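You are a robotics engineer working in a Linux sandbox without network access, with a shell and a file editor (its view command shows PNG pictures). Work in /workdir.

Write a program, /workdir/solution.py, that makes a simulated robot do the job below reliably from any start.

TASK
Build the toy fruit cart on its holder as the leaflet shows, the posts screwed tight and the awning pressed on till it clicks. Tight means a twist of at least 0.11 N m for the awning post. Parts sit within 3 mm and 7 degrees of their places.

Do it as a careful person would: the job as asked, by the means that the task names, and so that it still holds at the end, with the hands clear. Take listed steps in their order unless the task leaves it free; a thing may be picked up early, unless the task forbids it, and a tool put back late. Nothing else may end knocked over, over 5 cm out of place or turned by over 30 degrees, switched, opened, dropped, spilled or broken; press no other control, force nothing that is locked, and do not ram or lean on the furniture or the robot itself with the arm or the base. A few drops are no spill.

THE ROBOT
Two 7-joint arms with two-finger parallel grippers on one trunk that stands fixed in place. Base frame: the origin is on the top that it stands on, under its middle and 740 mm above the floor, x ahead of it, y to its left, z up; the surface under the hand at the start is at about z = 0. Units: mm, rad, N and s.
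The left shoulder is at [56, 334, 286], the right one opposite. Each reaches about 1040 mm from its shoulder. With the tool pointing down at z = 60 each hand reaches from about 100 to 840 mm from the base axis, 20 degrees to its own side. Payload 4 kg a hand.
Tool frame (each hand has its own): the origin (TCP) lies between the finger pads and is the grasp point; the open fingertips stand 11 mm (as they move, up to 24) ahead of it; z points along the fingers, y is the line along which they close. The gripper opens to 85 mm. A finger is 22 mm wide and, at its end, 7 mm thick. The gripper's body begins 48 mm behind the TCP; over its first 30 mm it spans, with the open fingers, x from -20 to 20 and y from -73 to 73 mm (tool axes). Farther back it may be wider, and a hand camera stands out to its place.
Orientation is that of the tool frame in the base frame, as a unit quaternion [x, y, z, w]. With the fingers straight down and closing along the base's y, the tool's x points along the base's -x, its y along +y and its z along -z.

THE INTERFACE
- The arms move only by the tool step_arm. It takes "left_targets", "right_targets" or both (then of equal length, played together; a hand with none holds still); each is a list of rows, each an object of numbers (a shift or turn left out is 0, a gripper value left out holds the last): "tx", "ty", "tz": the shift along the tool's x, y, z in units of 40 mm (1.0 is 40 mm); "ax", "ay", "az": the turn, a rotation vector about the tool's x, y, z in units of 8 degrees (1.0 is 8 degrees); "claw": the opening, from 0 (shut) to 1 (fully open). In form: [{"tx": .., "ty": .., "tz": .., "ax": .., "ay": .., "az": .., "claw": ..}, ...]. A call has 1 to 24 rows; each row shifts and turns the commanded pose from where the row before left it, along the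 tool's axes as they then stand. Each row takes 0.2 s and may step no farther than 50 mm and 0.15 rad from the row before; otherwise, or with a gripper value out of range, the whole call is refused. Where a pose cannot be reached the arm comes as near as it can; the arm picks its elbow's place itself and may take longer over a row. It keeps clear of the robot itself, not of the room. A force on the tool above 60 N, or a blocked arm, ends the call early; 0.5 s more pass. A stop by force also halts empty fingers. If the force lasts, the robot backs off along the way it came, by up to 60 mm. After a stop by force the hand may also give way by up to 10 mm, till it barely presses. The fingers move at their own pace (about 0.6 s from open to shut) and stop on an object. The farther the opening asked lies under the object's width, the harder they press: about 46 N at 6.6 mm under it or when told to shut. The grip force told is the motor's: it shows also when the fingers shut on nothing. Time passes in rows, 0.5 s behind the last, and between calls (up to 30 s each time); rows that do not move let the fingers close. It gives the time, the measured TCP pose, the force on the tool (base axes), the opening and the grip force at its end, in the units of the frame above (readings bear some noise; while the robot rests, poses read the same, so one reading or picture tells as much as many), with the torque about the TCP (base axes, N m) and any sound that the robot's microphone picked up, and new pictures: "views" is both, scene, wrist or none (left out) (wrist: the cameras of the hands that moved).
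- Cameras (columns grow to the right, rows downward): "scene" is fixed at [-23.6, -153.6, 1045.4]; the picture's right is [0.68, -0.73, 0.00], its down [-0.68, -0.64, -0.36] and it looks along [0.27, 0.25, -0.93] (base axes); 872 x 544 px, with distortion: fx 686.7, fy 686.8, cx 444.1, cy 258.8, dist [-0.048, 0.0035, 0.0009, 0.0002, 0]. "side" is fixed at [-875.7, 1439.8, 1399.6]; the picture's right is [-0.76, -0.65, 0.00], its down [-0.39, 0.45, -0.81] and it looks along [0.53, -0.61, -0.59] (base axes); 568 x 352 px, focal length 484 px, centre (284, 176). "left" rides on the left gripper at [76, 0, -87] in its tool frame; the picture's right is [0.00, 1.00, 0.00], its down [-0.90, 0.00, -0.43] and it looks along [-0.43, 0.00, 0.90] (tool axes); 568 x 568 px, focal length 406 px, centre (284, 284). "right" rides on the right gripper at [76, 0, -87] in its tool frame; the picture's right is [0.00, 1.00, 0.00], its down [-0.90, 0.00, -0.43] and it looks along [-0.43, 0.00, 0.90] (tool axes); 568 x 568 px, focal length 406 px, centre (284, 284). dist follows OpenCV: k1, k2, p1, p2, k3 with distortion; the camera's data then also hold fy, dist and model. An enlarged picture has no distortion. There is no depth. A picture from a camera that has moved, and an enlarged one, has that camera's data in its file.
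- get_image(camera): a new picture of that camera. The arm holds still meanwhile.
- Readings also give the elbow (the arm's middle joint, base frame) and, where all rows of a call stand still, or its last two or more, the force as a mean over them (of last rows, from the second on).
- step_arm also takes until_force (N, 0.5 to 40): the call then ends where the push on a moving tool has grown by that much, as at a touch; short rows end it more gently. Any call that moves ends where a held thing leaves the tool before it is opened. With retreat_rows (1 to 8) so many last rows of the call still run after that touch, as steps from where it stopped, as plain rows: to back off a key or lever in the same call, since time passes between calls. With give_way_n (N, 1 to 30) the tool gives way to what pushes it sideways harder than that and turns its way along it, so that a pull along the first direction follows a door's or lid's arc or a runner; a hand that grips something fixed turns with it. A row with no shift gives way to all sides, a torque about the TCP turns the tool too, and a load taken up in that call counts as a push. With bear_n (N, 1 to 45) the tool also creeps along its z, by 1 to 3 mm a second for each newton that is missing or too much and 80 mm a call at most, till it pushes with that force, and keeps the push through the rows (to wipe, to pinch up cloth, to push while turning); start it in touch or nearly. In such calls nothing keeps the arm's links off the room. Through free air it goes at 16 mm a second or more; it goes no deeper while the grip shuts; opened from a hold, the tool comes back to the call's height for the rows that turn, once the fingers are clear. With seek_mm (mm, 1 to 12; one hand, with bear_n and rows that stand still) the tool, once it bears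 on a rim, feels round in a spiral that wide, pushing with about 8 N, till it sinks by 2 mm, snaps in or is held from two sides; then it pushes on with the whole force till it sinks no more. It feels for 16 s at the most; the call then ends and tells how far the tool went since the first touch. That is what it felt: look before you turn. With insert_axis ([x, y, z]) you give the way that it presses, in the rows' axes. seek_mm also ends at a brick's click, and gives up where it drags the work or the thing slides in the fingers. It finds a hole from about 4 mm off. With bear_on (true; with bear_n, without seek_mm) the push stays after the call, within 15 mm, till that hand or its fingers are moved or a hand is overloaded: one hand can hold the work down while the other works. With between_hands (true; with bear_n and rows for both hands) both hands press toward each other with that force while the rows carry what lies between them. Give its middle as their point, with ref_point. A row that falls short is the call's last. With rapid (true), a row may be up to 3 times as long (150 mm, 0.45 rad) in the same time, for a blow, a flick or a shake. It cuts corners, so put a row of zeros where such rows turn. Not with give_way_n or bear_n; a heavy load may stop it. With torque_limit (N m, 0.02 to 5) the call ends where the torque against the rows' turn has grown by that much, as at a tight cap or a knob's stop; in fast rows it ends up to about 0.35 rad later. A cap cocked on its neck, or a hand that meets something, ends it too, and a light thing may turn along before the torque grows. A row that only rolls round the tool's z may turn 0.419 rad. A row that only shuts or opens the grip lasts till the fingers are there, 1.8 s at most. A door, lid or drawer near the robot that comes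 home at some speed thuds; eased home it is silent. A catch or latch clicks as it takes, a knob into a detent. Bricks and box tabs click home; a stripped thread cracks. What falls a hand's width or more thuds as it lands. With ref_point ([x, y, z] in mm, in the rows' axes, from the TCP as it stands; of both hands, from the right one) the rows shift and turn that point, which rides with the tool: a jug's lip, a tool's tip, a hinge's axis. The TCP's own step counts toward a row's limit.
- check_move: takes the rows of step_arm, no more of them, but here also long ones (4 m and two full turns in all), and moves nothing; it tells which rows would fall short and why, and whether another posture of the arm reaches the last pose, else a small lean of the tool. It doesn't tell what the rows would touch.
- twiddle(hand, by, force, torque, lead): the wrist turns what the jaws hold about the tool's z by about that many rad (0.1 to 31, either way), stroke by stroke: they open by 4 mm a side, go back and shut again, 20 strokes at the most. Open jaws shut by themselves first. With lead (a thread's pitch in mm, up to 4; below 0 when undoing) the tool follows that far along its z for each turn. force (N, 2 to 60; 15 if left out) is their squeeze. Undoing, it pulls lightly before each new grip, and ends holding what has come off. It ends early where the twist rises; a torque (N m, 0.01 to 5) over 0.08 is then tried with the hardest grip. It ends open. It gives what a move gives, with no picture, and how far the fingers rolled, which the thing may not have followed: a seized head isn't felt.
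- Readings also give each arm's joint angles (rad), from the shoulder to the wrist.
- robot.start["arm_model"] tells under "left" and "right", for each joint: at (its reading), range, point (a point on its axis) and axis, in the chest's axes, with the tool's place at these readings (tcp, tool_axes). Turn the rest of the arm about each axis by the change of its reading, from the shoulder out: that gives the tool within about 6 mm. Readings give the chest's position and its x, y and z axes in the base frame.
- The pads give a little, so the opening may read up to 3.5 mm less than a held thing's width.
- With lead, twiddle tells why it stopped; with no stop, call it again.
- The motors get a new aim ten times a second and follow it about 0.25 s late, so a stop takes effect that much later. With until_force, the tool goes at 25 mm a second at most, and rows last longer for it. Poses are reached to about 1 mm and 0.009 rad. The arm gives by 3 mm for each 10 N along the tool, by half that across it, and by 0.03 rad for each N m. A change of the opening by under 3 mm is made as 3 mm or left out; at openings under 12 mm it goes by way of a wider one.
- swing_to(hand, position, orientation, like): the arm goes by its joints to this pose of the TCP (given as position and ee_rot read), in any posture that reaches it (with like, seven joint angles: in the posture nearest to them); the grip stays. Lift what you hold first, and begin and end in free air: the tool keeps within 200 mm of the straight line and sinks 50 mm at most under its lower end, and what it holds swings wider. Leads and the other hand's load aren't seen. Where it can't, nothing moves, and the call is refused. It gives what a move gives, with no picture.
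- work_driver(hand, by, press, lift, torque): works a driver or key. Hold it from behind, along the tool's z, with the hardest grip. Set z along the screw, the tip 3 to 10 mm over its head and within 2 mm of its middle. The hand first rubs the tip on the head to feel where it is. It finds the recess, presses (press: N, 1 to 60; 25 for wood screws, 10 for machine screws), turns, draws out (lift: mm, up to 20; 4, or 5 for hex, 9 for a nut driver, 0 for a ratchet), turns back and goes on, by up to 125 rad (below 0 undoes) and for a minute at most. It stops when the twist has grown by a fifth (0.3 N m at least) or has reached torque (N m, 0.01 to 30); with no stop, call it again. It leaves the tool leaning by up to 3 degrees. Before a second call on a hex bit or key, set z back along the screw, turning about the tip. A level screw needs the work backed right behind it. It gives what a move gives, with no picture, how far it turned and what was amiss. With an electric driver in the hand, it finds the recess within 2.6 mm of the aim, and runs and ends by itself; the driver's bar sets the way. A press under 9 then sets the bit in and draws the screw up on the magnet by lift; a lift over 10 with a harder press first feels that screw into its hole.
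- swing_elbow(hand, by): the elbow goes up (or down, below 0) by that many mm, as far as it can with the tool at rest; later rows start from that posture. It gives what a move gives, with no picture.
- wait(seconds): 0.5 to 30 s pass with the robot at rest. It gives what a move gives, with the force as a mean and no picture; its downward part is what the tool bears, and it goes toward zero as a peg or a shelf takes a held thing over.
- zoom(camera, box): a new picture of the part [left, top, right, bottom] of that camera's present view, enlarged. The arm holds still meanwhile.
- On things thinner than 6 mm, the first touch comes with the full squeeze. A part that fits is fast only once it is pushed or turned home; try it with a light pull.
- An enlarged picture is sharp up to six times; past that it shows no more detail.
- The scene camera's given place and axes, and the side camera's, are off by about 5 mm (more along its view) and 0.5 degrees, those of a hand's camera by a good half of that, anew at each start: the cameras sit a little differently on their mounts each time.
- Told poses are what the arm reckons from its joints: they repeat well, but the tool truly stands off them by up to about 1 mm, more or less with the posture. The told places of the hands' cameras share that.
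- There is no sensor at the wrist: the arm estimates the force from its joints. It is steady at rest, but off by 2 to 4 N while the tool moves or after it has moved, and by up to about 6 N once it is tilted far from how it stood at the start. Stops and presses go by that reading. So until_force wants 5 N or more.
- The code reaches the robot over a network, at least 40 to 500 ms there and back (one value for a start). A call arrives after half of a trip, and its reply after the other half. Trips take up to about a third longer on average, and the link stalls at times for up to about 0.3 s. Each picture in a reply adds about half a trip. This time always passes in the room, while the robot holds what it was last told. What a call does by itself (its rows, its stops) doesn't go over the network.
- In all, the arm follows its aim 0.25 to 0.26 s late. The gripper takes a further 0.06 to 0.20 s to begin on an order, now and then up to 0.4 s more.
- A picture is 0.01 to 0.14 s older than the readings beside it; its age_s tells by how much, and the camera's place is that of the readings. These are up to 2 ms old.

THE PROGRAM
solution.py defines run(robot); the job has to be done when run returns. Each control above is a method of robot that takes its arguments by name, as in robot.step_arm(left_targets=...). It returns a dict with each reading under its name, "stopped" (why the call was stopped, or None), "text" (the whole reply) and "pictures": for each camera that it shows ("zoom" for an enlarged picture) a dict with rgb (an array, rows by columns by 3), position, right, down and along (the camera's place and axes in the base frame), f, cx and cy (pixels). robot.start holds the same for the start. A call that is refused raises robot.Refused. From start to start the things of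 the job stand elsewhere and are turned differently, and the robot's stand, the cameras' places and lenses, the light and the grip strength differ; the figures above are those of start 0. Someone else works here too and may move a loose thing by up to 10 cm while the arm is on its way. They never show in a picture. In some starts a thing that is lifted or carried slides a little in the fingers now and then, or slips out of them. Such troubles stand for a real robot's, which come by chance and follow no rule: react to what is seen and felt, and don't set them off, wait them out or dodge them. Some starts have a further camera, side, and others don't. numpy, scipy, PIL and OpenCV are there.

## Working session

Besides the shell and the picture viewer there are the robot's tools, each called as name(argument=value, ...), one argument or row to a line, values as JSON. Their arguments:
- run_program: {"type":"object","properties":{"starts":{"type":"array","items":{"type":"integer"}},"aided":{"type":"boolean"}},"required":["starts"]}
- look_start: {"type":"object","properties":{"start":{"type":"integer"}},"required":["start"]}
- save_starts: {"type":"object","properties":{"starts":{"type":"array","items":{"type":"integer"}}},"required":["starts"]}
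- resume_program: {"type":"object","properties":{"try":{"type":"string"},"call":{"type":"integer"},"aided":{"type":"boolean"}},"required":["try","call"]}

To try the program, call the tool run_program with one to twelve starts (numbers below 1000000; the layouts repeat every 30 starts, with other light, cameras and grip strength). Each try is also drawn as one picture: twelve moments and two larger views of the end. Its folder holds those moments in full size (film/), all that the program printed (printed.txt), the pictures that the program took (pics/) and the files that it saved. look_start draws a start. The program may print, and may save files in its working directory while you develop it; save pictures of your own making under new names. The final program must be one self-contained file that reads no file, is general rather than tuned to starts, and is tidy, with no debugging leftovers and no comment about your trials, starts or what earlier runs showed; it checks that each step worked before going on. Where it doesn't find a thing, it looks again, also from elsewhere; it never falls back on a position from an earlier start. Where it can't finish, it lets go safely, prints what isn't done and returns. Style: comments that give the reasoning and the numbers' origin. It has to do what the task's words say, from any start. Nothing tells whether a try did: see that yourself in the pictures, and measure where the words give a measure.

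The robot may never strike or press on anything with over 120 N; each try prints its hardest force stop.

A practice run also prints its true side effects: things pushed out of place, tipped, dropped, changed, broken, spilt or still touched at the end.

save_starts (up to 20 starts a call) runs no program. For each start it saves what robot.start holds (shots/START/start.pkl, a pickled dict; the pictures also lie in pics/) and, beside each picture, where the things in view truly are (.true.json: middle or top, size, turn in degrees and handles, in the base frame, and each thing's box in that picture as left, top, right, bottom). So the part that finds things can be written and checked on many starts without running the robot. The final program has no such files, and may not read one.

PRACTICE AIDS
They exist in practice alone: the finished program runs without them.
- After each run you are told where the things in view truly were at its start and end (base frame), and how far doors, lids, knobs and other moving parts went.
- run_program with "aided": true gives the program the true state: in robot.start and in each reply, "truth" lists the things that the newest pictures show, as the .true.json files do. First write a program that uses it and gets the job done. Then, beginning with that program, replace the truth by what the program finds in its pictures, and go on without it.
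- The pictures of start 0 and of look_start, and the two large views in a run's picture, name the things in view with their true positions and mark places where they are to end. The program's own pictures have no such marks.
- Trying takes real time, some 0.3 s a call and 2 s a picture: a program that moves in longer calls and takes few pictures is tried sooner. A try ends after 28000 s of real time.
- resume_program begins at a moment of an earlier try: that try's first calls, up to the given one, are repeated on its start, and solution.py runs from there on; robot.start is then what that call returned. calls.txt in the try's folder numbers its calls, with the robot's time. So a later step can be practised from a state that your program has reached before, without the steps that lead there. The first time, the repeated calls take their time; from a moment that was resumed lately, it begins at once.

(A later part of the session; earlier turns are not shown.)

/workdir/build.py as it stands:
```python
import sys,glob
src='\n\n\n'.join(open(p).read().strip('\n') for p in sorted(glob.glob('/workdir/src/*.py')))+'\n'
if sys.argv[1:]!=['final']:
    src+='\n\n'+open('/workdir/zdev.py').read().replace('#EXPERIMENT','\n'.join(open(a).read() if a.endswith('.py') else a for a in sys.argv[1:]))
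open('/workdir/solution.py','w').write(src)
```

View /tmp/a.png

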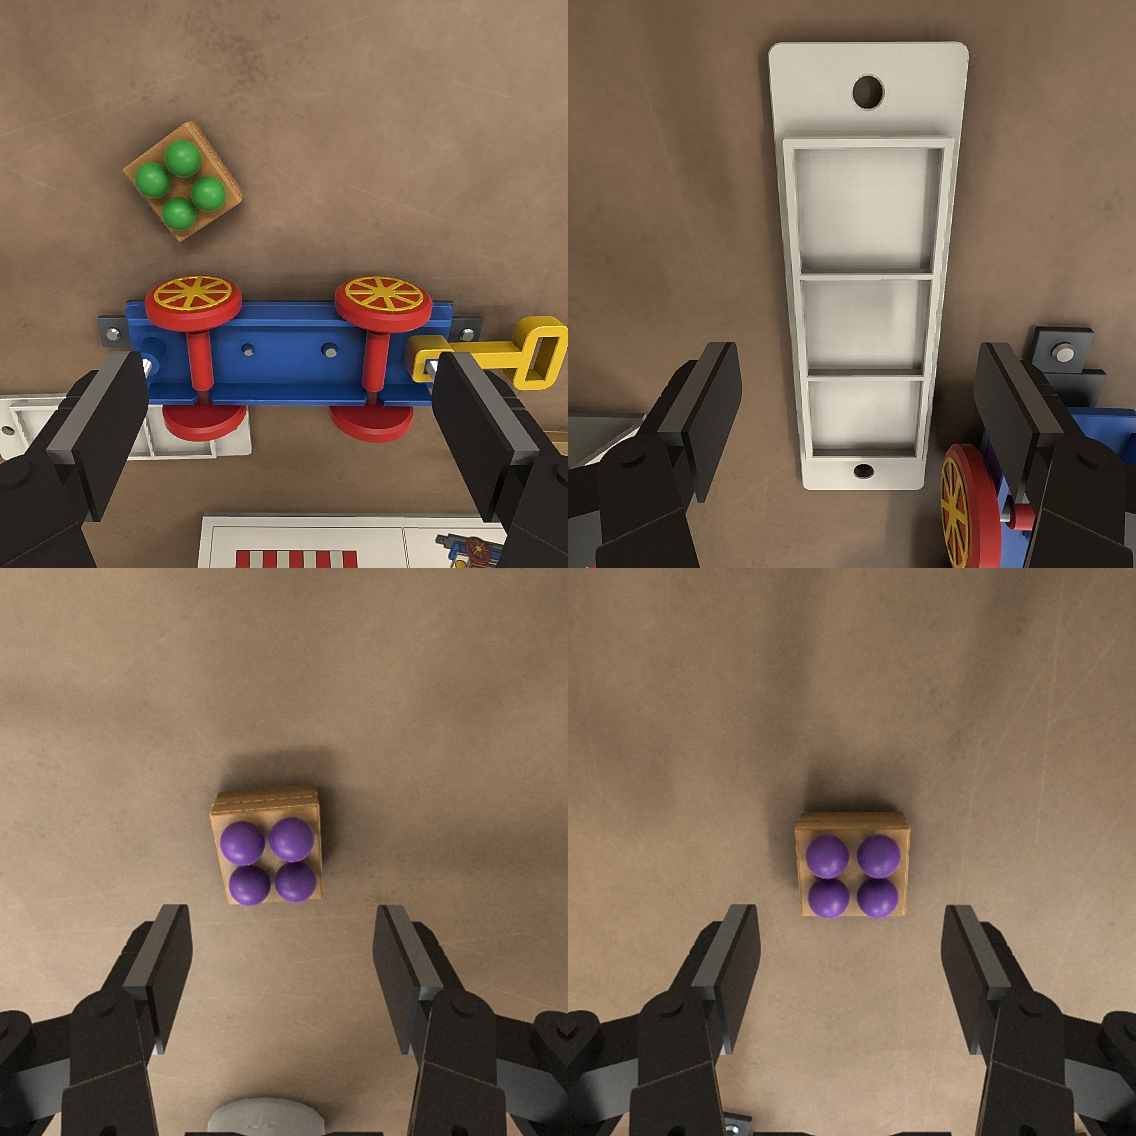

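```bash
cd /workdir && python3 -c "
from PIL import Image
ims=[Image.open(f'runs/057_start345/pics/{n}.png') for n in ('276_left','278_left')]+[Image.open(f'runs/057_start346/pics/{n}_right.png') for n in ('331','334','337','338')]
W=Image.new('RGB',(568*3,1136))
for i,im in enumerate(ims): W.paste(im,((i%3)*568,(i//3)*568))
W.resize((1420,947)).save('/tmp/a.png')"; sed -n 1,139p src/e_world.py
```

```text
# ---------------------------------------------------------------- what is where

# The things to find, in the order of the search: how many there are, and after how many degrees each looks the same.
# Large and plain things come first, as they hide or mimic the others.
INVENTORY = {"awning": (1, 180), "chassis": (1, 180), "wheels": (2, 180), "post": (2, 15), "handle": (1, 360),
             "purple": (1, 180), "orange": (1, 180), "green": (1, 180), "deck": (1, 180), "holder": (1, 180),
             "sign": (1, 180), "carton": (1, 180), "wheel rest": (1, 180), "sign rest": (1, 180)}
SCENERY = ("carton", "sign rest", "wheel rest")

# Turns about the upright after which a thing looks nearly the same, but would not fit.
NEAR_TWINS = {"chassis": 180, "purple": 90, "orange": 90, "green": 90}


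def standing(name):
    """The pose of a thing that stands the right way up at the origin; the sign stands in its rest."""
    return lifted(resting(SHAPES[name]), 4 * (name == "sign"))


class Thing:
    def __init__(self, name, pose):
        self.name, self.shape, self.pose = name, SHAPES[name], pose
        self.step = None        # the number of the leaflet's step, once it is fitted
        self.lost = False       # it is not where `pose` says, though probably near
        self.failures = []      # the holds that came to nothing where it now lies
        self.laid_at = []       # where it was put down before; if it has to move on, that spot was no good

    @property
    def middle(self):
        return carry(self.pose, self.shape.middle)

    @property
    def top(self):
        return carry(self.pose, self.shape.corners)[:, 2].max()

    @property
    def on_cart(self):
        return self.step is not None

    def put(self, pose):
        """Round things look the same when rolled. Their frames are kept so that one of their grips lies level."""
        if self.name == "wheels" and abs(pose[2, 1]) < 0.9:
            pose = pose @ turn(y=math.degrees(math.atan2(pose[2, 0], pose[2, 2])))
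        if self.name == "post" and tilt(pose) > 3:
            pose = pose @ turn(z=math.degrees(math.atan2(pose[2, 1], pose[2, 0])))
        self.pose, self.lost = pose, False


class World:
    def __init__(self, arms):
        self.things, self.walls = [], []
        self.low, self.high = np.array([-100.0, -750.0]), np.array([800.0, 750.0])      # the table's corners
        self.columns = {arm: shift(*arm.shoulder[:2]) for arm in arms}

    def named(self, name):
        return [thing for thing in self.things if thing.name == name]

    def seen(self, *without):
        """(shape, pose) of what may show in a picture."""
        return ([(thing.shape, thing.pose) for thing in self.things if thing not in without and not thing.lost]
                + [(MAST, np.eye(4))] + [(COLUMN, pose) for pose in self.columns.values()])

    def obstacles(self, arm, *without):
        guards = [(COLUMN_GUARD, pose) for pose in self.columns.values()]
        parked = [(PARKED_ARM, pose) for other, pose in self.columns.items() if other is not arm]
        return self.seen(arm.held, *without) + guards + parked + self.walls

    def on_table(self, points, margin=0.0):
        return np.all((points[..., :2] > self.low + margin) & (points[..., :2] < self.high - margin), axis=-1)

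    def find_table(self, views):
        """The table is the largest patch of its brown. Walls may stand right at its far edge and its ends."""
        xs, ys = np.arange(-300, 1100, 10), np.arange(-1000, 1000, 10)
        points = np.stack(np.meshgrid(xs, ys, [0.0], indexing="ij"), -1)[:, :, 0]
        brown = np.max([view.sample(view.grid_shares @ colours_of("wood") * view.free(()), view.project(points) / 3)
                        for view in views], 0)
        brown = cv2.morphologyEx((brown > 0.6).astype(np.uint8), cv2.MORPH_OPEN, np.ones((3, 3)))
        _, labels = cv2.connectedComponents(brown)
        top = labels == np.bincount(labels[brown > 0]).argmax()
        xs, ys = xs[top.sum(1) > 0.2 * top.sum(1).max()], ys[top.sum(0) > 0.2 * top.sum(0).max()]
        self.fence(np.array([xs[0], ys[0]], float), np.array([xs[-1], ys[-1]], float))
        self.find_leaflet(views, points, brown)

    def fence(self, low, high):
        """Notes the table's corners, and takes walls to stand along its three far sides."""
        self.low, self.high = low, high
        (x0, y0), (x1, y1), up = low, high, (0, 1200)
        self.walls = [(Shape(Solid(points, "print"), spacing=400), np.eye(4))
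                      for points in (block((x1, x1 + 300), (y0, y1), up), block((x0, x1), (y0 - 300, y0), up),
                                     block((x0, x1), (y1, y1 + 300), up))]

    def find_leaflet(self, views, points, brown):
        """The leaflet is as pale as the walls. But it is a notch in the table's brown, which fringes its foot."""
        probes = np.array(list(product(range(-255, 256, 30), range(-141, 0, 30), [0])))
        under = (np.abs(probes[:, 0]) < 210) & (probes[:, 1] > -96)
        spots, options = points[self.on_table(points, 60) & (brown == 0)], []
        for yaw in range(0, 360, 5):
            cells = (spots[:, None] + carry(turn(z=yaw), probes) - points[0, 0]) / 10 + 0.5
            wood = View.sample(brown.astype(np.float32), cells[..., 1::-1])
            worth = wood[:, ~under].mean(1) - 2 * wood[:, under].mean(1)
            options.append((worth.max(), shift(*spots[worth.argmax()]) @ turn(z=yaw)))
        pose = max(options, key=lambda option: option[0])[1]
        fit = measure(SHAPES["leaflet"], pose, views, (), (20, 20, 0.01, 0.01, 0.01, 3), (35, 12, 8))
        self.things.append(Thing("leaflet", fit.pose))

    def look_for(self, name, views, count=1, without=(), near=None):
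        """Poses at which the views show such a thing standing, the best first. What is known already is left out."""
        shape, others = SHAPES[name], self.seen(*without)
        slack = max(10, shape.radius / 6)

        def allowed(points):
            close = near is None or norm(points[..., :2] - near[:2], axis=-1) < 150 + shape.radius
            return self.on_table(points) & close

        found = []
        search = Search(shape, standing(name), views, [view.free(others) for view in views])
        yaws = np.arange(0, INVENTORY[name][1], 15)
        for pose, ratings in search.best(allowed, count + 3, yaws, max(5, shape.radius / 9)):
            view = views[np.argmax(ratings / [view.mm_per_pixel(pose[:3, 3]) for view in views])]
            fit = measure(shape, pose, [view], others, (slack, slack, 0.1, 0.02, 0.02, 8), (1.8 * slack, 4, 2))
            found.append((np.sort(ratings)[-2:].mean() + fit.share, fit.pose))
        poses = []
        for worth, pose in sorted(found, key=lambda entry: -entry[0]):
            if worth > 0.8 and all(norm((pose - other)[:2, 3]) > 20 for other in poses):
                poses.append(pose)
        return poses[:count]

    def tumbled(self, thing, views):
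        """A search for a thing that fell. The walls are known too, or they would pass for a pale part."""
        return Tumbled(thing.shape, views, self.seen(thing) + self.walls)

    def take_stock(self, views):
        """Looks for all that is not known yet. Returns the names of the kit's parts that are still missing."""
        for name, (count, _) in INVENTORY.items():
            missing = count - len(self.named(name))
            for pose in self.look_for(name, views, missing) if missing else ():
                # The carton is nearly the table's colour, and must not be imagined where something else stands.
                if name != "carton" or clearance([(SHAPES[name], pose)], self.seen()) > -5:
                    self.things.append(Thing(name, pose))
        return [name for name, (count, _) in INVENTORY.items() if name not in SCENERY and len(self.named(name)) < count]
```

View /tmp/a.png

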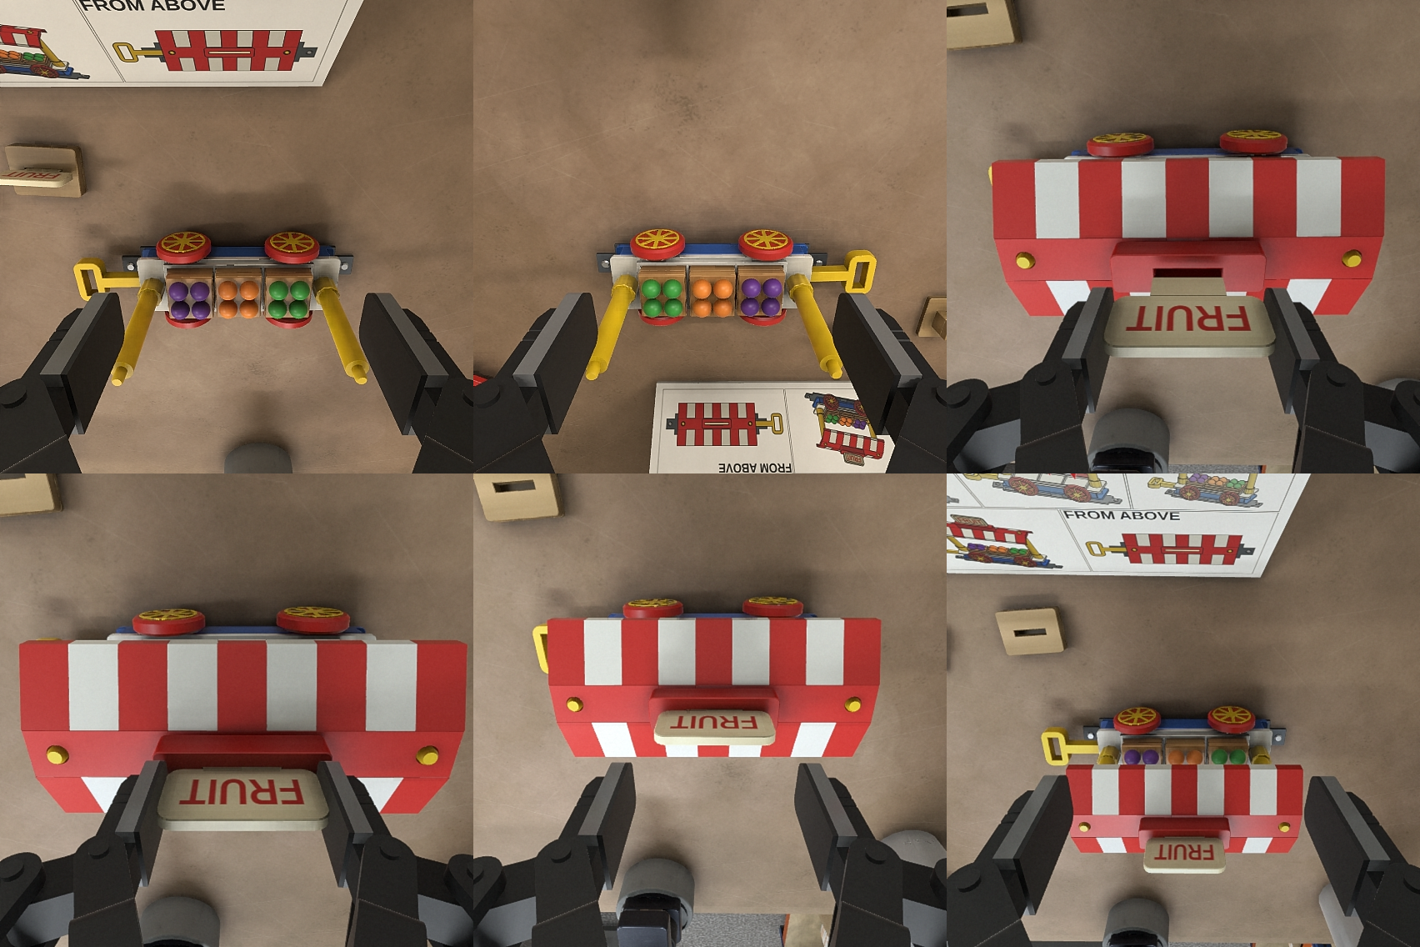

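```bash
cd /workdir && cat zdev.py | cut -c1-220; cat js.py; python3 build.py
```

```text
# ======== development harness
import pickle as _pk, time as _time, traceback as _tb, os as _os
np.set_printoptions(precision=2, suppress=True, linewidth=200)
_LOG=[]; _REC=[]; _TR=[]
def log(*a):
    _LOG.append(' '.join(str(x) for x in a))
    if SAVE:
        with open('log.txt','a') as f: f.write(_LOG[-1]+'\n')
def _fmt(T): return f"[{T[0,3]:.1f} {T[1,3]:.1f} {T[2,3]:.1f} y{heading(T):.1f} t{angle_between(T[:3,2],(0,0,np.sign(T[2,2]) or 1)):.1f}]"
class _Robot:
    def __init__(s,robot,replay=None):
        s.r=robot; s.replay=list(replay[1:]) if replay else []; s.start=replay[0][2] if replay else robot.start; s.Refused=robot.Refused
        _REC.append(('start',{},{**s.start,'pictures':{}})); s.t=_time.process_time()
    def __getattr__(s,name):
        def call(**k):
            cpu=_time.process_time()-s.t
            if s.replay:
                n,_,r=s.replay.pop(0)
                if n!=name: raise RuntimeError(f'replay mismatch at {len(_REC)}: {n} vs {name}')
            elif _ARMED and name=='step_arm' and len(rows:=k.get('left_targets') or k.get('right_targets'))>=6:
                _ARMED.clear(); j=int(_RNG.integers(1,len(rows)-2)); rows=[dict(x) for x in rows[:j+2]]; w=_JOB[0].arm.held_width
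                rows[j]['claw']=min(1.0,(w+14)/85); rows+=[{'claw':0.0}]
                r=dict(s.r.step_arm(**{_JOB[0].arm.name+'_targets':rows},views='none')); r['stopped']='INJECTED: the held thing left the tool'
            else: r=getattr(s.r,name)(**k)
            _REC.append((name,k,{**r,'pictures':{c:{a:b for a,b in p.items() if a!='rgb'} for c,p in (r.get('pictures') or {}).items()}}))
            h='left' if 'left_targets' in k else 'right' if 'right_targets' in k else k.get('hand') or k.get('camera')
            o={a:b for a,b in k.items() if not a.endswith('targets') and a not in('hand','position','orientation','like') and b!='none'}
            txt=f"#{len(_REC)-1} {name} {h} n{len(k.get(str(h)+'_targets',[]))} {o or ''}"
            if f'{h}_position' in r:
                T=shift(*r[h+'_position']); T[:3,:3]=Rotation.from_quat(r[h+'_ee_rot']).as_matrix()
                extra=[l for l in r['text'].split('\n') if l.strip() and not l.startswith(('left_','right_','chest','clock','truth','head pan','left joints','right joints'))]
                txt+=f" t={r['clock']:.0f} {_fmt(T@inv(DOWN))} w{r[h+'_gripper_width']} F{np.array(r[h+'_contact_force'])} M{np.array(r[h+'_ft_torque'])} {(r['stopped'] or '').split(';')[0].replace('the force on the tool
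            log(txt+(f' cpu{cpu:.0f}' if cpu>1.5 else ''))
            s.t=_time.process_time()
            return r
        return call
_measure=measure; _FITS=[]
def measure(shape,pose,views,others,sigma,reaches,axes=None):
    f=_measure(shape,pose,views,others,sigma,reaches,axes)
    import sys
    who=sys._getframe(1).f_code.co_name
    if who not in('look_for','calibrate') and not(who=='<listcomp>' and sys._getframe(2).f_code.co_name=='calibrate'):
        n=[k for k,v in SHAPES.items() if v is shape]; A=shift(*carry(pose,shape.middle)) if axes is None else axes
        log(f"   {who} {n[0] if n else 'guide'} {_fmt(f.pose)} d{untwist(inv(A)@f.pose@inv(pose)@A)} share {f.share:.2f} score {f.score:.2f} fit{len(_FITS)}")
        _FITS.append(None if SAVE else (shape,f.pose,views,others) if KEEP is None or len(_FITS) in KEEP else None)
    return f
def _wrap(cls,name):
    f=getattr(cls,name)
    def g(self,*a,**k):
        d=[x.name+(_fmt(x.pose) if isinstance(x,Thing) else '') if hasattr(x,'name') else f'{x.arm.name} lean{x.lean} pitch{x.pitch:.0f} flip{x.flip} {x.grip[:4]} o{x.opening}' if isinstance(x,Hold) else x if isinstance(
        log(f"== {name}",*d)
        try: return f(self,*a,**k)
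        except Trouble as e:
            if not getattr(e,'told',0): log('!! TROUBLE',e); e.told=1
            if 'cannot be found' in str(e): raise RuntimeError('dev stop')
            if e.told==1:
                e.told=2; _TR.append(str(e))
                if _TR[-3:]==[str(e)]*3 and 'slipped' not in str(e): raise RuntimeError('dev stop, thrice the same')
            raise
    setattr(cls,name,g)
_stock=World.take_stock
def _take_stock(self,views):
    m=_stock(self,views); log('stock',self.low,self.high,' '.join(t.name+_fmt(t.pose) for t in self.things),'missing',m); return m
World.take_stock=_take_stock
_run=run; _print=print
def print(*a): log('PRINT',*a); (not QUIET) and _print(*a)
QUIET=True; KEEP=None; REPLAY=None; SAVE=True; SNAP=None; _SNAPS={}
def _snap(job):
    w=job.world
    return dict(clock=max(r[2].get('clock',0) for r in _REC[-3:]),things=[(t.name,t.pose.copy(),{k:v for k,v in t.__dict__.items() if k not in('name','pose','shape','failures')}) for t in w.things],low=w.low,high=w.high,
def _restore(job,d):
    w=job.world
    for n,p,e in d['things']: t=Thing(n,p); t.__dict__.update(e); w.things.append(t)
    w.fence(d['low'],d['high']); job.cart=d['cart']
    for a,c in zip(job.arms,d['corr']):
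        a.correction=c
        if a.name==d['arm']: job.arm=a
_fit=Job.fit
def _fit2(self,step,*a):
    _SNAPS[len(_REC)-1+(SNAP[1] if SNAP else 0)]=dict(_snap(self),step=step); return _fit(self,step,*a)
Job.fit=_fit2
DROP=(); SEED=0; _ARMED=[]; _DONE=set(); _JOB=[]; _RNG=None
_aim=Job.aim
def _aim2(self,step,hold):
    global _RNG
    n=[i for i,x in enumerate(STEPS) if x is step][0]
    if _RNG is None: _RNG=np.random.default_rng(SEED+int(abs(self.cart[0,3])*1000)%1000)
    if n in DROP and n not in _DONE: _DONE.add(n); _ARMED.append(1); _JOB[:]=[self]
    return _aim(self,step,hold)
Job.aim=_aim2
#EXPERIMENT
for _n in ('take','move_aside','set_down','aim','insert','screw','press','fit','find_again','find_near','wriggle','draw_out','calibrate','put_down_x','inspect','stand_back'):
    if hasattr(Job,_n): _wrap(Job,_n)
def run(robot):
    replay=None
    if REPLAY:
        import sys; sys.path.insert(0,'/workdir'); import recs; replay=recs.rec(*REPLAY)
    global SNAP
    st=replay[0][2] if replay else robot.start
    if st['clock']>0 and not SNAP:
        import glob
        best=(1e9,None)
        for p in sorted(glob.glob('/workdir/runs/*/snaps.pkl'))[::-1]:
            if p<'/workdir/runs/026': break
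            for n,d in _pk.load(open(p,'rb')).items():
                e=sum(norm(a[:3,3]-st[h+'_position']) for a,h in zip(d['aims'],('left','right')))+(abs(d['clock']-st['clock'])/30 if 'clock' in d else 0.3)
                if e<best[0]: best=(e,(p.split('/')[-2],n))
        SNAP=best[1]; log('SNAP',best)
    try:
        if SNAP:
            d=_pk.load(open(f'/workdir/runs/{SNAP[0]}/snaps.pkl','rb'))[SNAP[1]]
            pass
            job=Job(_Robot(robot,replay)); _restore(job,d)
            job.work(); job.stand_back()
        else: _run(_Robot(robot,replay))
    except Exception as e:
        log(repr(e) if isinstance(e,Trouble) else _tb.format_exc()); _print('EXC',repr(e))
    finally:
        if SAVE:
            open('log.txt','w').write('\n'.join(_LOG)+'\n'); _pk.dump(_REC,open('rec.pkl','wb')); _pk.dump(_SNAPS,open('snaps.pkl','wb'))
# a job restored from a snapshot, with the current code, no robot
import os; os.environ['OMP_NUM_THREADS']='1'; os.environ['OPENBLAS_NUM_THREADS']='1'
import pickle,numpy as np,time
exec(compile(open('/workdir/solution.py').read(),'/workdir/solution.py','exec'))
SAVE=False; print=_print
def job_from(run,n):
    R=pickle.load(open(f'/workdir/runs/{run}/rec.pkl','rb'))
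    class Rb: start=R[0][2]; Refused=KeyError
    job=Job(Rb); d=pickle.load(open(f'/workdir/runs/{run}/snaps.pkl','rb'))[n]; _restore(job,d)
    for a,p in zip(job.arms,d['aims']): a.aim=a.pose=p
    return job
```

run_program(
  starts=[346,342],
)

```text
start 346: the program ran to its end; ended at 1117 s after 321 calls; force stops 0; side effects: none; picture: runs/058_start346/film.png
truly, at the start (base frame, mm): cart chassis middle [213.0, 239.0, 21.0], turned 157.0 degrees; wheel set middle [237.0, 95.0, 25.0], turned 167.0 degrees; wheel set middle [454.0, 213.0, 26.0], turned -106.0 degrees; pull handle middle [192.0, 108.0, 8.0], turned 57.0 degrees; cart deck middle [453.0, -59.0, 5.0], turned -92.0 degrees; purple fruit punnet middle [166.0, 6.0, 15.0], turned 42.0 degrees; orange fruit punnet middle [262.0, -163.0, 15.0], turned 118.0 degrees; green fruit punnet middle [282.0, -392.0, 15.0], turned 17.0 degrees; fruit sign middle [468.0, 88.0, 25.0], turned -85.0 degrees; awning post middle [395.0, -342.0, 55.0], turned -78.0 degrees; awning post middle [334.0, -478.0, 55.0], turned -115.0 degrees; striped awning middle [614.0, -302.0, 18.0], turned -45.0 degrees; leaflet middle [619.0, 70.0, 133.0], turned -90.0 degrees; sign rest middle [468.0, 88.0, 7.0], turned -85.0 degrees; wheel rest middle [464.0, 248.0, 15.0], turned -106.0 degrees; taped carton middle [650.0, 420.0, 55.0], turned -88.0 degrees
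truly, at the end (base frame, mm): cart chassis middle [345.0, -70.0, 37.0], turned -90.0 degrees; wheel set middle [344.0, -20.0, 30.0], turned -89.0 degrees; wheel set middle [346.0, -120.0, 30.0], turned -90.0 degrees; pull handle middle [345.0, 43.0, 28.0], turned -92.0 degrees; cart deck middle [345.0, -69.0, 42.0], turned 90.0 degrees; purple fruit punnet middle [345.0, -25.0, 57.0], turned 90.0 degrees; orange fruit punnet middle [345.0, -70.0, 57.0], turned -90.0 degrees; green fruit punnet middle [345.0, -113.0, 57.0], turned 90.0 degrees; fruit sign middle [345.0, -70.0, 170.0], turned -90.0 degrees; awning post middle [345.0, -150.0, 97.0], turned -112.0 degrees; awning post middle [345.0, 10.0, 97.0], turned 134.0 degrees; striped awning middle [345.0, -70.0, 145.0], turned -90.0 degrees

start 342: the program ran to its end; ended at 1038 s after 303 calls; force stops 0; side effects: none; picture: runs/058_start342/film.png
truly, at the start (base frame, mm): cart chassis middle [210.0, 18.0, 21.0], turned -83.0 degrees; wheel set middle [499.0, 487.0, 25.0], turned 87.0 degrees; wheel set middle [277.0, 362.0, 25.0], turned -136.0 degrees; pull handle middle [239.0, 211.0, 8.0], turned 83.0 degrees; cart deck middle [423.0, 3.0, 5.0], turned -87.0 degrees; purple fruit punnet middle [170.0, -134.0, 15.0], turned -40.0 degrees; orange fruit punnet middle [319.0, -231.0, 15.0], turned 58.0 degrees; green fruit punnet middle [407.0, -235.0, 15.0], turned 176.0 degrees; fruit sign middle [375.0, 215.0, 25.0], turned -100.0 degrees; awning post middle [449.0, -296.0, 55.0], turned -120.0 degrees; awning post middle [456.0, -237.0, 55.0], turned -86.0 degrees; striped awning middle [609.0, -260.0, 18.0], turned 112.0 degrees; leaflet middle [619.0, 170.0,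 133.0], turned -90.0 degrees; sign rest middle [375.0, 215.0, 7.0], turned -100.0 degrees; wheel rest middle [425.0, 330.0, 15.0], turned -90.0 degrees
truly, at the end (base frame, mm): cart chassis middle [345.0, 30.0, 37.0], turned -89.0 degrees; wheel set middle [346.0, 80.0, 30.0], turned -89.0 degrees; wheel set middle [346.0, -20.0, 30.0], turned -89.0 degrees; pull handle middle [343.0, 143.0, 28.0], turned -88.0 degrees; cart deck middle [345.0, 31.0, 42.0], turned 90.0 degrees; purple fruit punnet middle [346.0, 74.0, 57.0], turned 90.0 degrees; orange fruit punnet middle [345.0, 31.0, 57.0], turned -90.0 degrees; green fruit punnet middle [346.0, -13.0, 57.0], turned -89.0 degrees; fruit sign middle [345.0, 30.0, 170.0], turned -90.0 degrees; awning post middle [346.0, -50.0, 97.0], turned -24.0 degrees; awning post middle [344.0, 110.0, 97.0], turned -169.0 degrees; striped awning middle [345.0, 30.0, 145.0], turned -89.0 degrees
```

```bash
cd /workdir && cat runs/057_start346/pics/338_right.json | head -c 700; echo; grep -h "sits_right sign" runs/048*/log.txt runs/053*/log.txt runs/058*/log.txt | cut -c14-130 | head -60; cat recs.py | head -30; sed -n '/^class View/,/def project/p' src/c_vision.py
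```

```text
{"position": [541.3, -69.5, 353.2], "right": [0.0079, -1.0, 0.0014], "down": [-0.9049, -0.0066, 0.4257], "along": [-0.4256, -0.0046, -0.9049], "f": 405.7, "cx": 284.0, "cy": 284.0, "age_s": 0.042}
 sign [345.2 80.4 150.0 y89.9 t1.0] d[-0.05 -0.36  0.75  0.3  -0.62 -0.16] share 0.59 score 36.54 fit137
 sign [344.7 80.2 149.6 y90.1 t1.0] d[ 0.31 -1.07  1.59  0.   -0.75 -0.08] share 0.59 score 70.52 fit139
 sign [297.1 -18.8 149.6 y90.8 t0.3] d[-0.    0.28  0.35  0.01  0.09  0.09] share 0.61 score 36.69 fit155
 sign [296.6 -18.7 149.4 y90.7 t0.7] d[-1.29 -0.26  1.27  0.1  -1.    0.24] share 0.72 score 83.19 fit157
 sign [344.2 30.3 149.3 y-89.8 t0.5] d[ 0.15 -0.19  0.14 -0.05 -0.08  0.08] share 0.64 score 35.36 fit145
 sign [344.4 30.2 149.5 y-89.7 t0.6] d[ 0.44  0.05  1.65  0.04 -0.52  0.23] share 0.66 score 62.44 fit147
 sign [347.3 -69.4 149.8 y90.6 t0.8] d[ 0.34  0.3   0.66 -0.29 -0.6   0.38] share 0.66 score 32.97 fit164
 sign [345.9 -69.3 149.7 y90.6 t0.1] d[-0.39 -0.25  1.38 -0.08 -0.04  0.62] share 0.60 score 63.85 fit166
 sign [343.3 30.7 149.4 y90.2 t0.4] d[ 0.37  0.07  0.56 -0.35  0.22  0.27] share 0.65 score 38.11 fit145
 sign [343.4 31.3 149.4 y90.0 t0.3] d[-1.34 -0.15  1.74  0.11 -0.72 -0.04] share 0.72 score 78.25 fit147
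 sign [296.4 -19.4 149.7 y90.2 t0.9] d[ 0.53 -0.05  0.7  -0.52 -0.39 -0.24] share 0.63 score 33.72 fit211
 sign [295.4 -19.4 149.6 y90.1 t0.7] d[ 0.76 -0.55  1.72 -0.09  1.03 -0.12] share 0.66 score 72.75 fit213
 sign [345.6 30.0 149.4 y90.2 t0.7] d[ 0.78  0.15  0.51 -0.13 -0.37 -0.04] share 0.66 score 35.19 fit165
 sign [345.1 30.1 149.5 y90.5 t0.3] d[ 1.46  0.28  1.2  -0.28  0.04  0.26] share 0.66 score 60.44 fit167
 sign [295.4 -20.3 149.9 y90.0 t0.3] d[ 0.46 -0.19  0.72  0.05  0.07 -0.12] share 0.76 score 39.46 fit181
 sign [295.5 -20.9 149.8 y90.2 t0.4] d[ 0.02 -0.75  1.6  -0.1  -0.37  0.23] share 0.63 score 75.33 fit183
 sign [346.6 29.4 149.6 y90.7 t0.3] d[ 0.23 -0.28  0.53  0.07  0.06 -0.18] share 0.69 score 36.32 fit159
 sign [346.3 29.1 149.7 y90.6 t0.1] d[ 0.61 -0.53  0.85 -0.    0.39 -0.23] share 0.67 score 70.77 fit161
 sign [295.7 80.6 149.4 y-89.7 t0.6] d[ 0.53  0.47  0.27 -0.06 -0.39  0.11] share 0.70 score 40.79 fit163
 sign [295.1 80.5 149.7 y-89.5 t0.7] d[ 0.35 -0.08  1.1  -0.05 -0.67  0.64] share 0.62 score 63.33 fit165
 sign [345.4 30.9 149.5 y90.2 t0.7] d[ 0.59 -0.32  0.75  0.12 -0.27 -0.19] share 0.59 score 34.97 fit125
 sign [345.4 31.3 149.5 y90.3 t0.7] d[ 0.14 -0.42  1.28 -0.17 -0.62 -0.19] share 0.58 score 65.28 fit127
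 sign [345.0 31.3 149.7 y90.3 t0.7] d[ 0.5   0.76  0.75  0.11 -0.18 -0.02] share 0.58 score 33.22 fit177
 sign [345.1 30.6 149.7 y90.6 t0.7] d[ 1.11 -0.05  1.28 -0.25 -0.47  0.12] share 0.52 score 63.88 fit179
 sign [243.8 29.0 149.8 y90.0 t0.8] d[-0.06 -0.42  0.46 -0.02 -0.51 -0.19] share 0.67 score 33.37 fit189
 sign [243.6 28.7 149.9 y90.2 t1.0] d[ 0.78 -0.48  1.2  -0.07 -0.61 -0.29] share 0.68 score 79.24 fit191
 sign [346.1 31.4 149.1 y-90.5 t0.7] d[-0.11  0.28  0.09  0.4  -0.36 -0.24] share 0.69 score 37.82 fit156
 sign [346.2 29.6 149.5 y-90.6 t0.5] d[-0.76 -1.58  1.12  0.17 -0.71  0.02] share 0.51 score 60.55 fit158
 sign [346.2 -71.7 149.7 y89.8 t0.7] d[ 0.82 -0.09  0.47  0.03 -0.32 -0.28] share 0.65 score 34.62 fit201
 sign [345.2 -72.0 149.6 y89.9 t0.4] d[ 0.5  -0.57  1.44  0.44  0.15 -0.18] share 0.63 score 57.22 fit203
 sign [345.3 32.3 150.1 y-89.5 t3.4] d[-0.7   0.13  0.97  0.03 -3.17  0.35] share 0.66 score 36.16 fit172
 sign [344.7 32.4 149.5 y-89.9 t3.3] d[-0.75  0.11  1.45  0.11 -3.22 -0.13] share 0.69 score 72.36 fit174
 sign [296.0 -19.2 149.8 y90.9 t0.8] d[ 0.35 -0.23  0.98  0.38 -0.23  0.04] share 0.54 score 33.47 fit159
 sign [295.4 -19.8 149.8 y91.5 t0.6] d[-0.01 -0.56  1.67 -0.06  0.65  0.75] share 0.56 score 63.29 fit161
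 sign [347.1 -69.6 149.8 y89.6 t0.9] d[ 0.75  0.26  0.75 -0.38 -0.43 -0.08] share 0.60 score 31.99 fit183
 sign [346.3 -69.8 149.3 y90.0 t0.6] d[ 1.23 -0.19  1.32 -0.23 -0.42  0.49] share 0.49 score 49.55 fit185
 sign [344.3 31.0 149.5 y89.7 t0.1] d[ 0.53  0.05  0.52 -0.05  0.3  -0.27] share 0.59 score 37.35 fit145
 sign [344.3 30.6 149.6 y89.6 t0.8] d[ 1.03 -0.41  1.02 -0.12 -0.6  -0.19] share 0.62 score 71.54 fit147
 sign [345.3 30.3 149.6 y-90.1 t0.3] d[0.36 0.14 0.47 0.06 0.02 0.33] share 0.69 score 33.03 fit173
 sign [344.6 29.7 149.4 y-90.2 t0.5] d[ 0.28 -0.22  1.49  0.25 -0.24  0.18] share 0.65 score 65.63 fit175
 sign [293.1 -19.5 150.9 y-90.3 t0.9] d[-0.35  0.69  1.67 -0.22  0.95 -0.3 ] share 0.54 score 38.74 fit165
 sign [293.9 -19.7 149.3 y-89.9 t0.3] d[ 0.57  1.05  1.8   0.21  0.26 -0.14] share 0.61 score 66.35 fit167
 sign [344.4 30.1 149.7 y90.0 t0.7] d[ 0.21  0.3   0.93  0.62 -0.01 -0.03] share 0.42 score 27.19 fit143
 sign [343.9 29.2 149.3 y90.2 t0.8] d[ 1.5  -0.26  1.12  0.03 -0.28  0.01] share 0.60 score 63.95 fit145
 sign [345.7 29.1 149.2 y90.2 t0.3] d[ 0.43 -0.41  0.21 -0.01  0.06 -0.51] share 0.74 score 34.88 fit154
 sign [345.6 28.9 149.8 y90.2 t0.4] d[ 0.31 -1.16  1.35  0.33 -0.1  -0.28] share 0.74 score 75.64 fit156
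 sign [345.4 -71.2 149.6 y89.9 t0.5] d[ 0.67 -0.33  0.55  0.08 -0.08 -0.06] share 0.70 score 40.85 fit216
 sign [345.6 -71.5 149.5 y89.9 t0.7] d[ 0.96 -1.15  1.44  0.18 -0.54 -0.1 ] share 0.58 score 53.58 fit218
import pickle,glob,cv2,os
def rec(run,n=10**6):
    d=f'/workdir/runs/{run}'; R=pickle.load(open(d+'/rec.pkl','rb'))
    L=[(i,c,p) for i,(_,k,r) in enumerate(R) if i for c,p in (r.get('pictures') or {}).items()]
    fs=sorted(glob.glob(d+'/pics/*.png'),key=lambda f:int(os.path.basename(f).split('_')[0]))[-len(L):]
    for (i,c,p),f in zip(L,fs):
        if 'rgb' not in p and i<=n:
            assert f.endswith(c+'.png'),(f,c,i); p['rgb']=cv2.imread(f)[...,::-1].copy()
    return R[:n+1]
class View:
    """A picture with its pinhole camera. `masks` are (shape, pose) of what rides in front of it."""

    def __init__(self, picture, camera, masks=()):
        rgb = np.asarray(picture["rgb"])
        self.f, self.centre = picture["f"], np.array([picture["cx"], picture["cy"]])
        if "dist" in picture:
            cx, cy = self.centre - 0.5
            lens = np.array([[self.f, 0, cx], [0, picture.get("fy", self.f), cy], [0, 0, 1]])
            plain = np.array([[self.f, 0, cx], [0, self.f, cy], [0, 0, 1]])
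            rgb = cv2.undistort(rgb, lens, np.asarray(picture["dist"], float), None, plain)
        self.rgb = cv2.GaussianBlur(rgb.astype(np.float32), (0, 0), 0.8)
        self.size = np.array(rgb.shape[1::-1])
        self.camera, self.masks, self.beside = camera, list(masks), {}
        self.table = self.table_colour()

    def table_colour(self):
        """The table is the one large brown thing before the robot, and serves as the white card."""
        pixels = self.sample(self.rgb, self.grid) + 1
        red, blue = pixels[..., 0] / pixels[..., 1], pixels[..., 2] / pixels[..., 1]
        ahead = np.all(np.abs(self.on_level(self.grid, 0) - (300, 0, 0)) < (350, 520, 1), axis=-1)
        brown = ahead & (red > 1.1) & (red < 1.4) & (blue > 0.68) & (blue < 0.9)
        return np.median(pixels[brown], 0) if brown.mean() > 0.03 else np.array([140.0, 117.0, 96.0])

    def shares(self, rgb):
        """How far each pixel belongs to each of COLOURS, along a new last axis."""
        relative = (rgb / self.table).astype(np.float32)
        red, green, blue = np.moveaxis(np.log(relative + 0.05), -1, 0)[..., None]
        light = np.log(relative.mean(-1, keepdims=True) + 0.01)
        a, b, level, spread, light_spread = np.array(list(COLOURS.values()), np.float32).T
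        burnt = (rgb[..., :1] > 250) & (rgb[..., 1:2] < 250)      # an overexposed red may truly be any higher
        red = np.where(burnt, np.maximum(red, green + a), red)
        off = ((red - green - a) ** 2 + (blue - green - b) ** 2) / spread ** 2 + ((light - level) / light_spread) ** 2
        likely = (1 + off / 8) ** -6 * (0.1 / spread) ** 2
        return likely / (likely.sum(-1, keepdims=True) + 3e-4)

    @cached_property
    def grid(self):
        """Every third pixel's place; the searches work at this size."""
        return np.stack(np.meshgrid(*[np.arange(1.5, length, 3) for length in self.size]), -1)

    @cached_property
    def grid_shares(self):
        return self.shares(self.sample(self.rgb, self.grid))

    def free(self, things):
        """1 for the grid's pixels that neither the masks nor these (shape, pose) cover, else 0."""
        free = np.ones(self.grid.shape[:2], np.float32)
        for shape, pose in self.masks + list(things):
            key = id(shape), pose.tobytes()
            if key not in self.beside:
                far, _ = cast_all([(shape, pose)], self.camera[:3, 3], self.rays(self.grid.reshape(-1, 2)), 1.5)
                self.beside[key] = np.isinf(far).reshape(free.shape)
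            free *= self.beside[key]
        return free

    def project(self, points):
```

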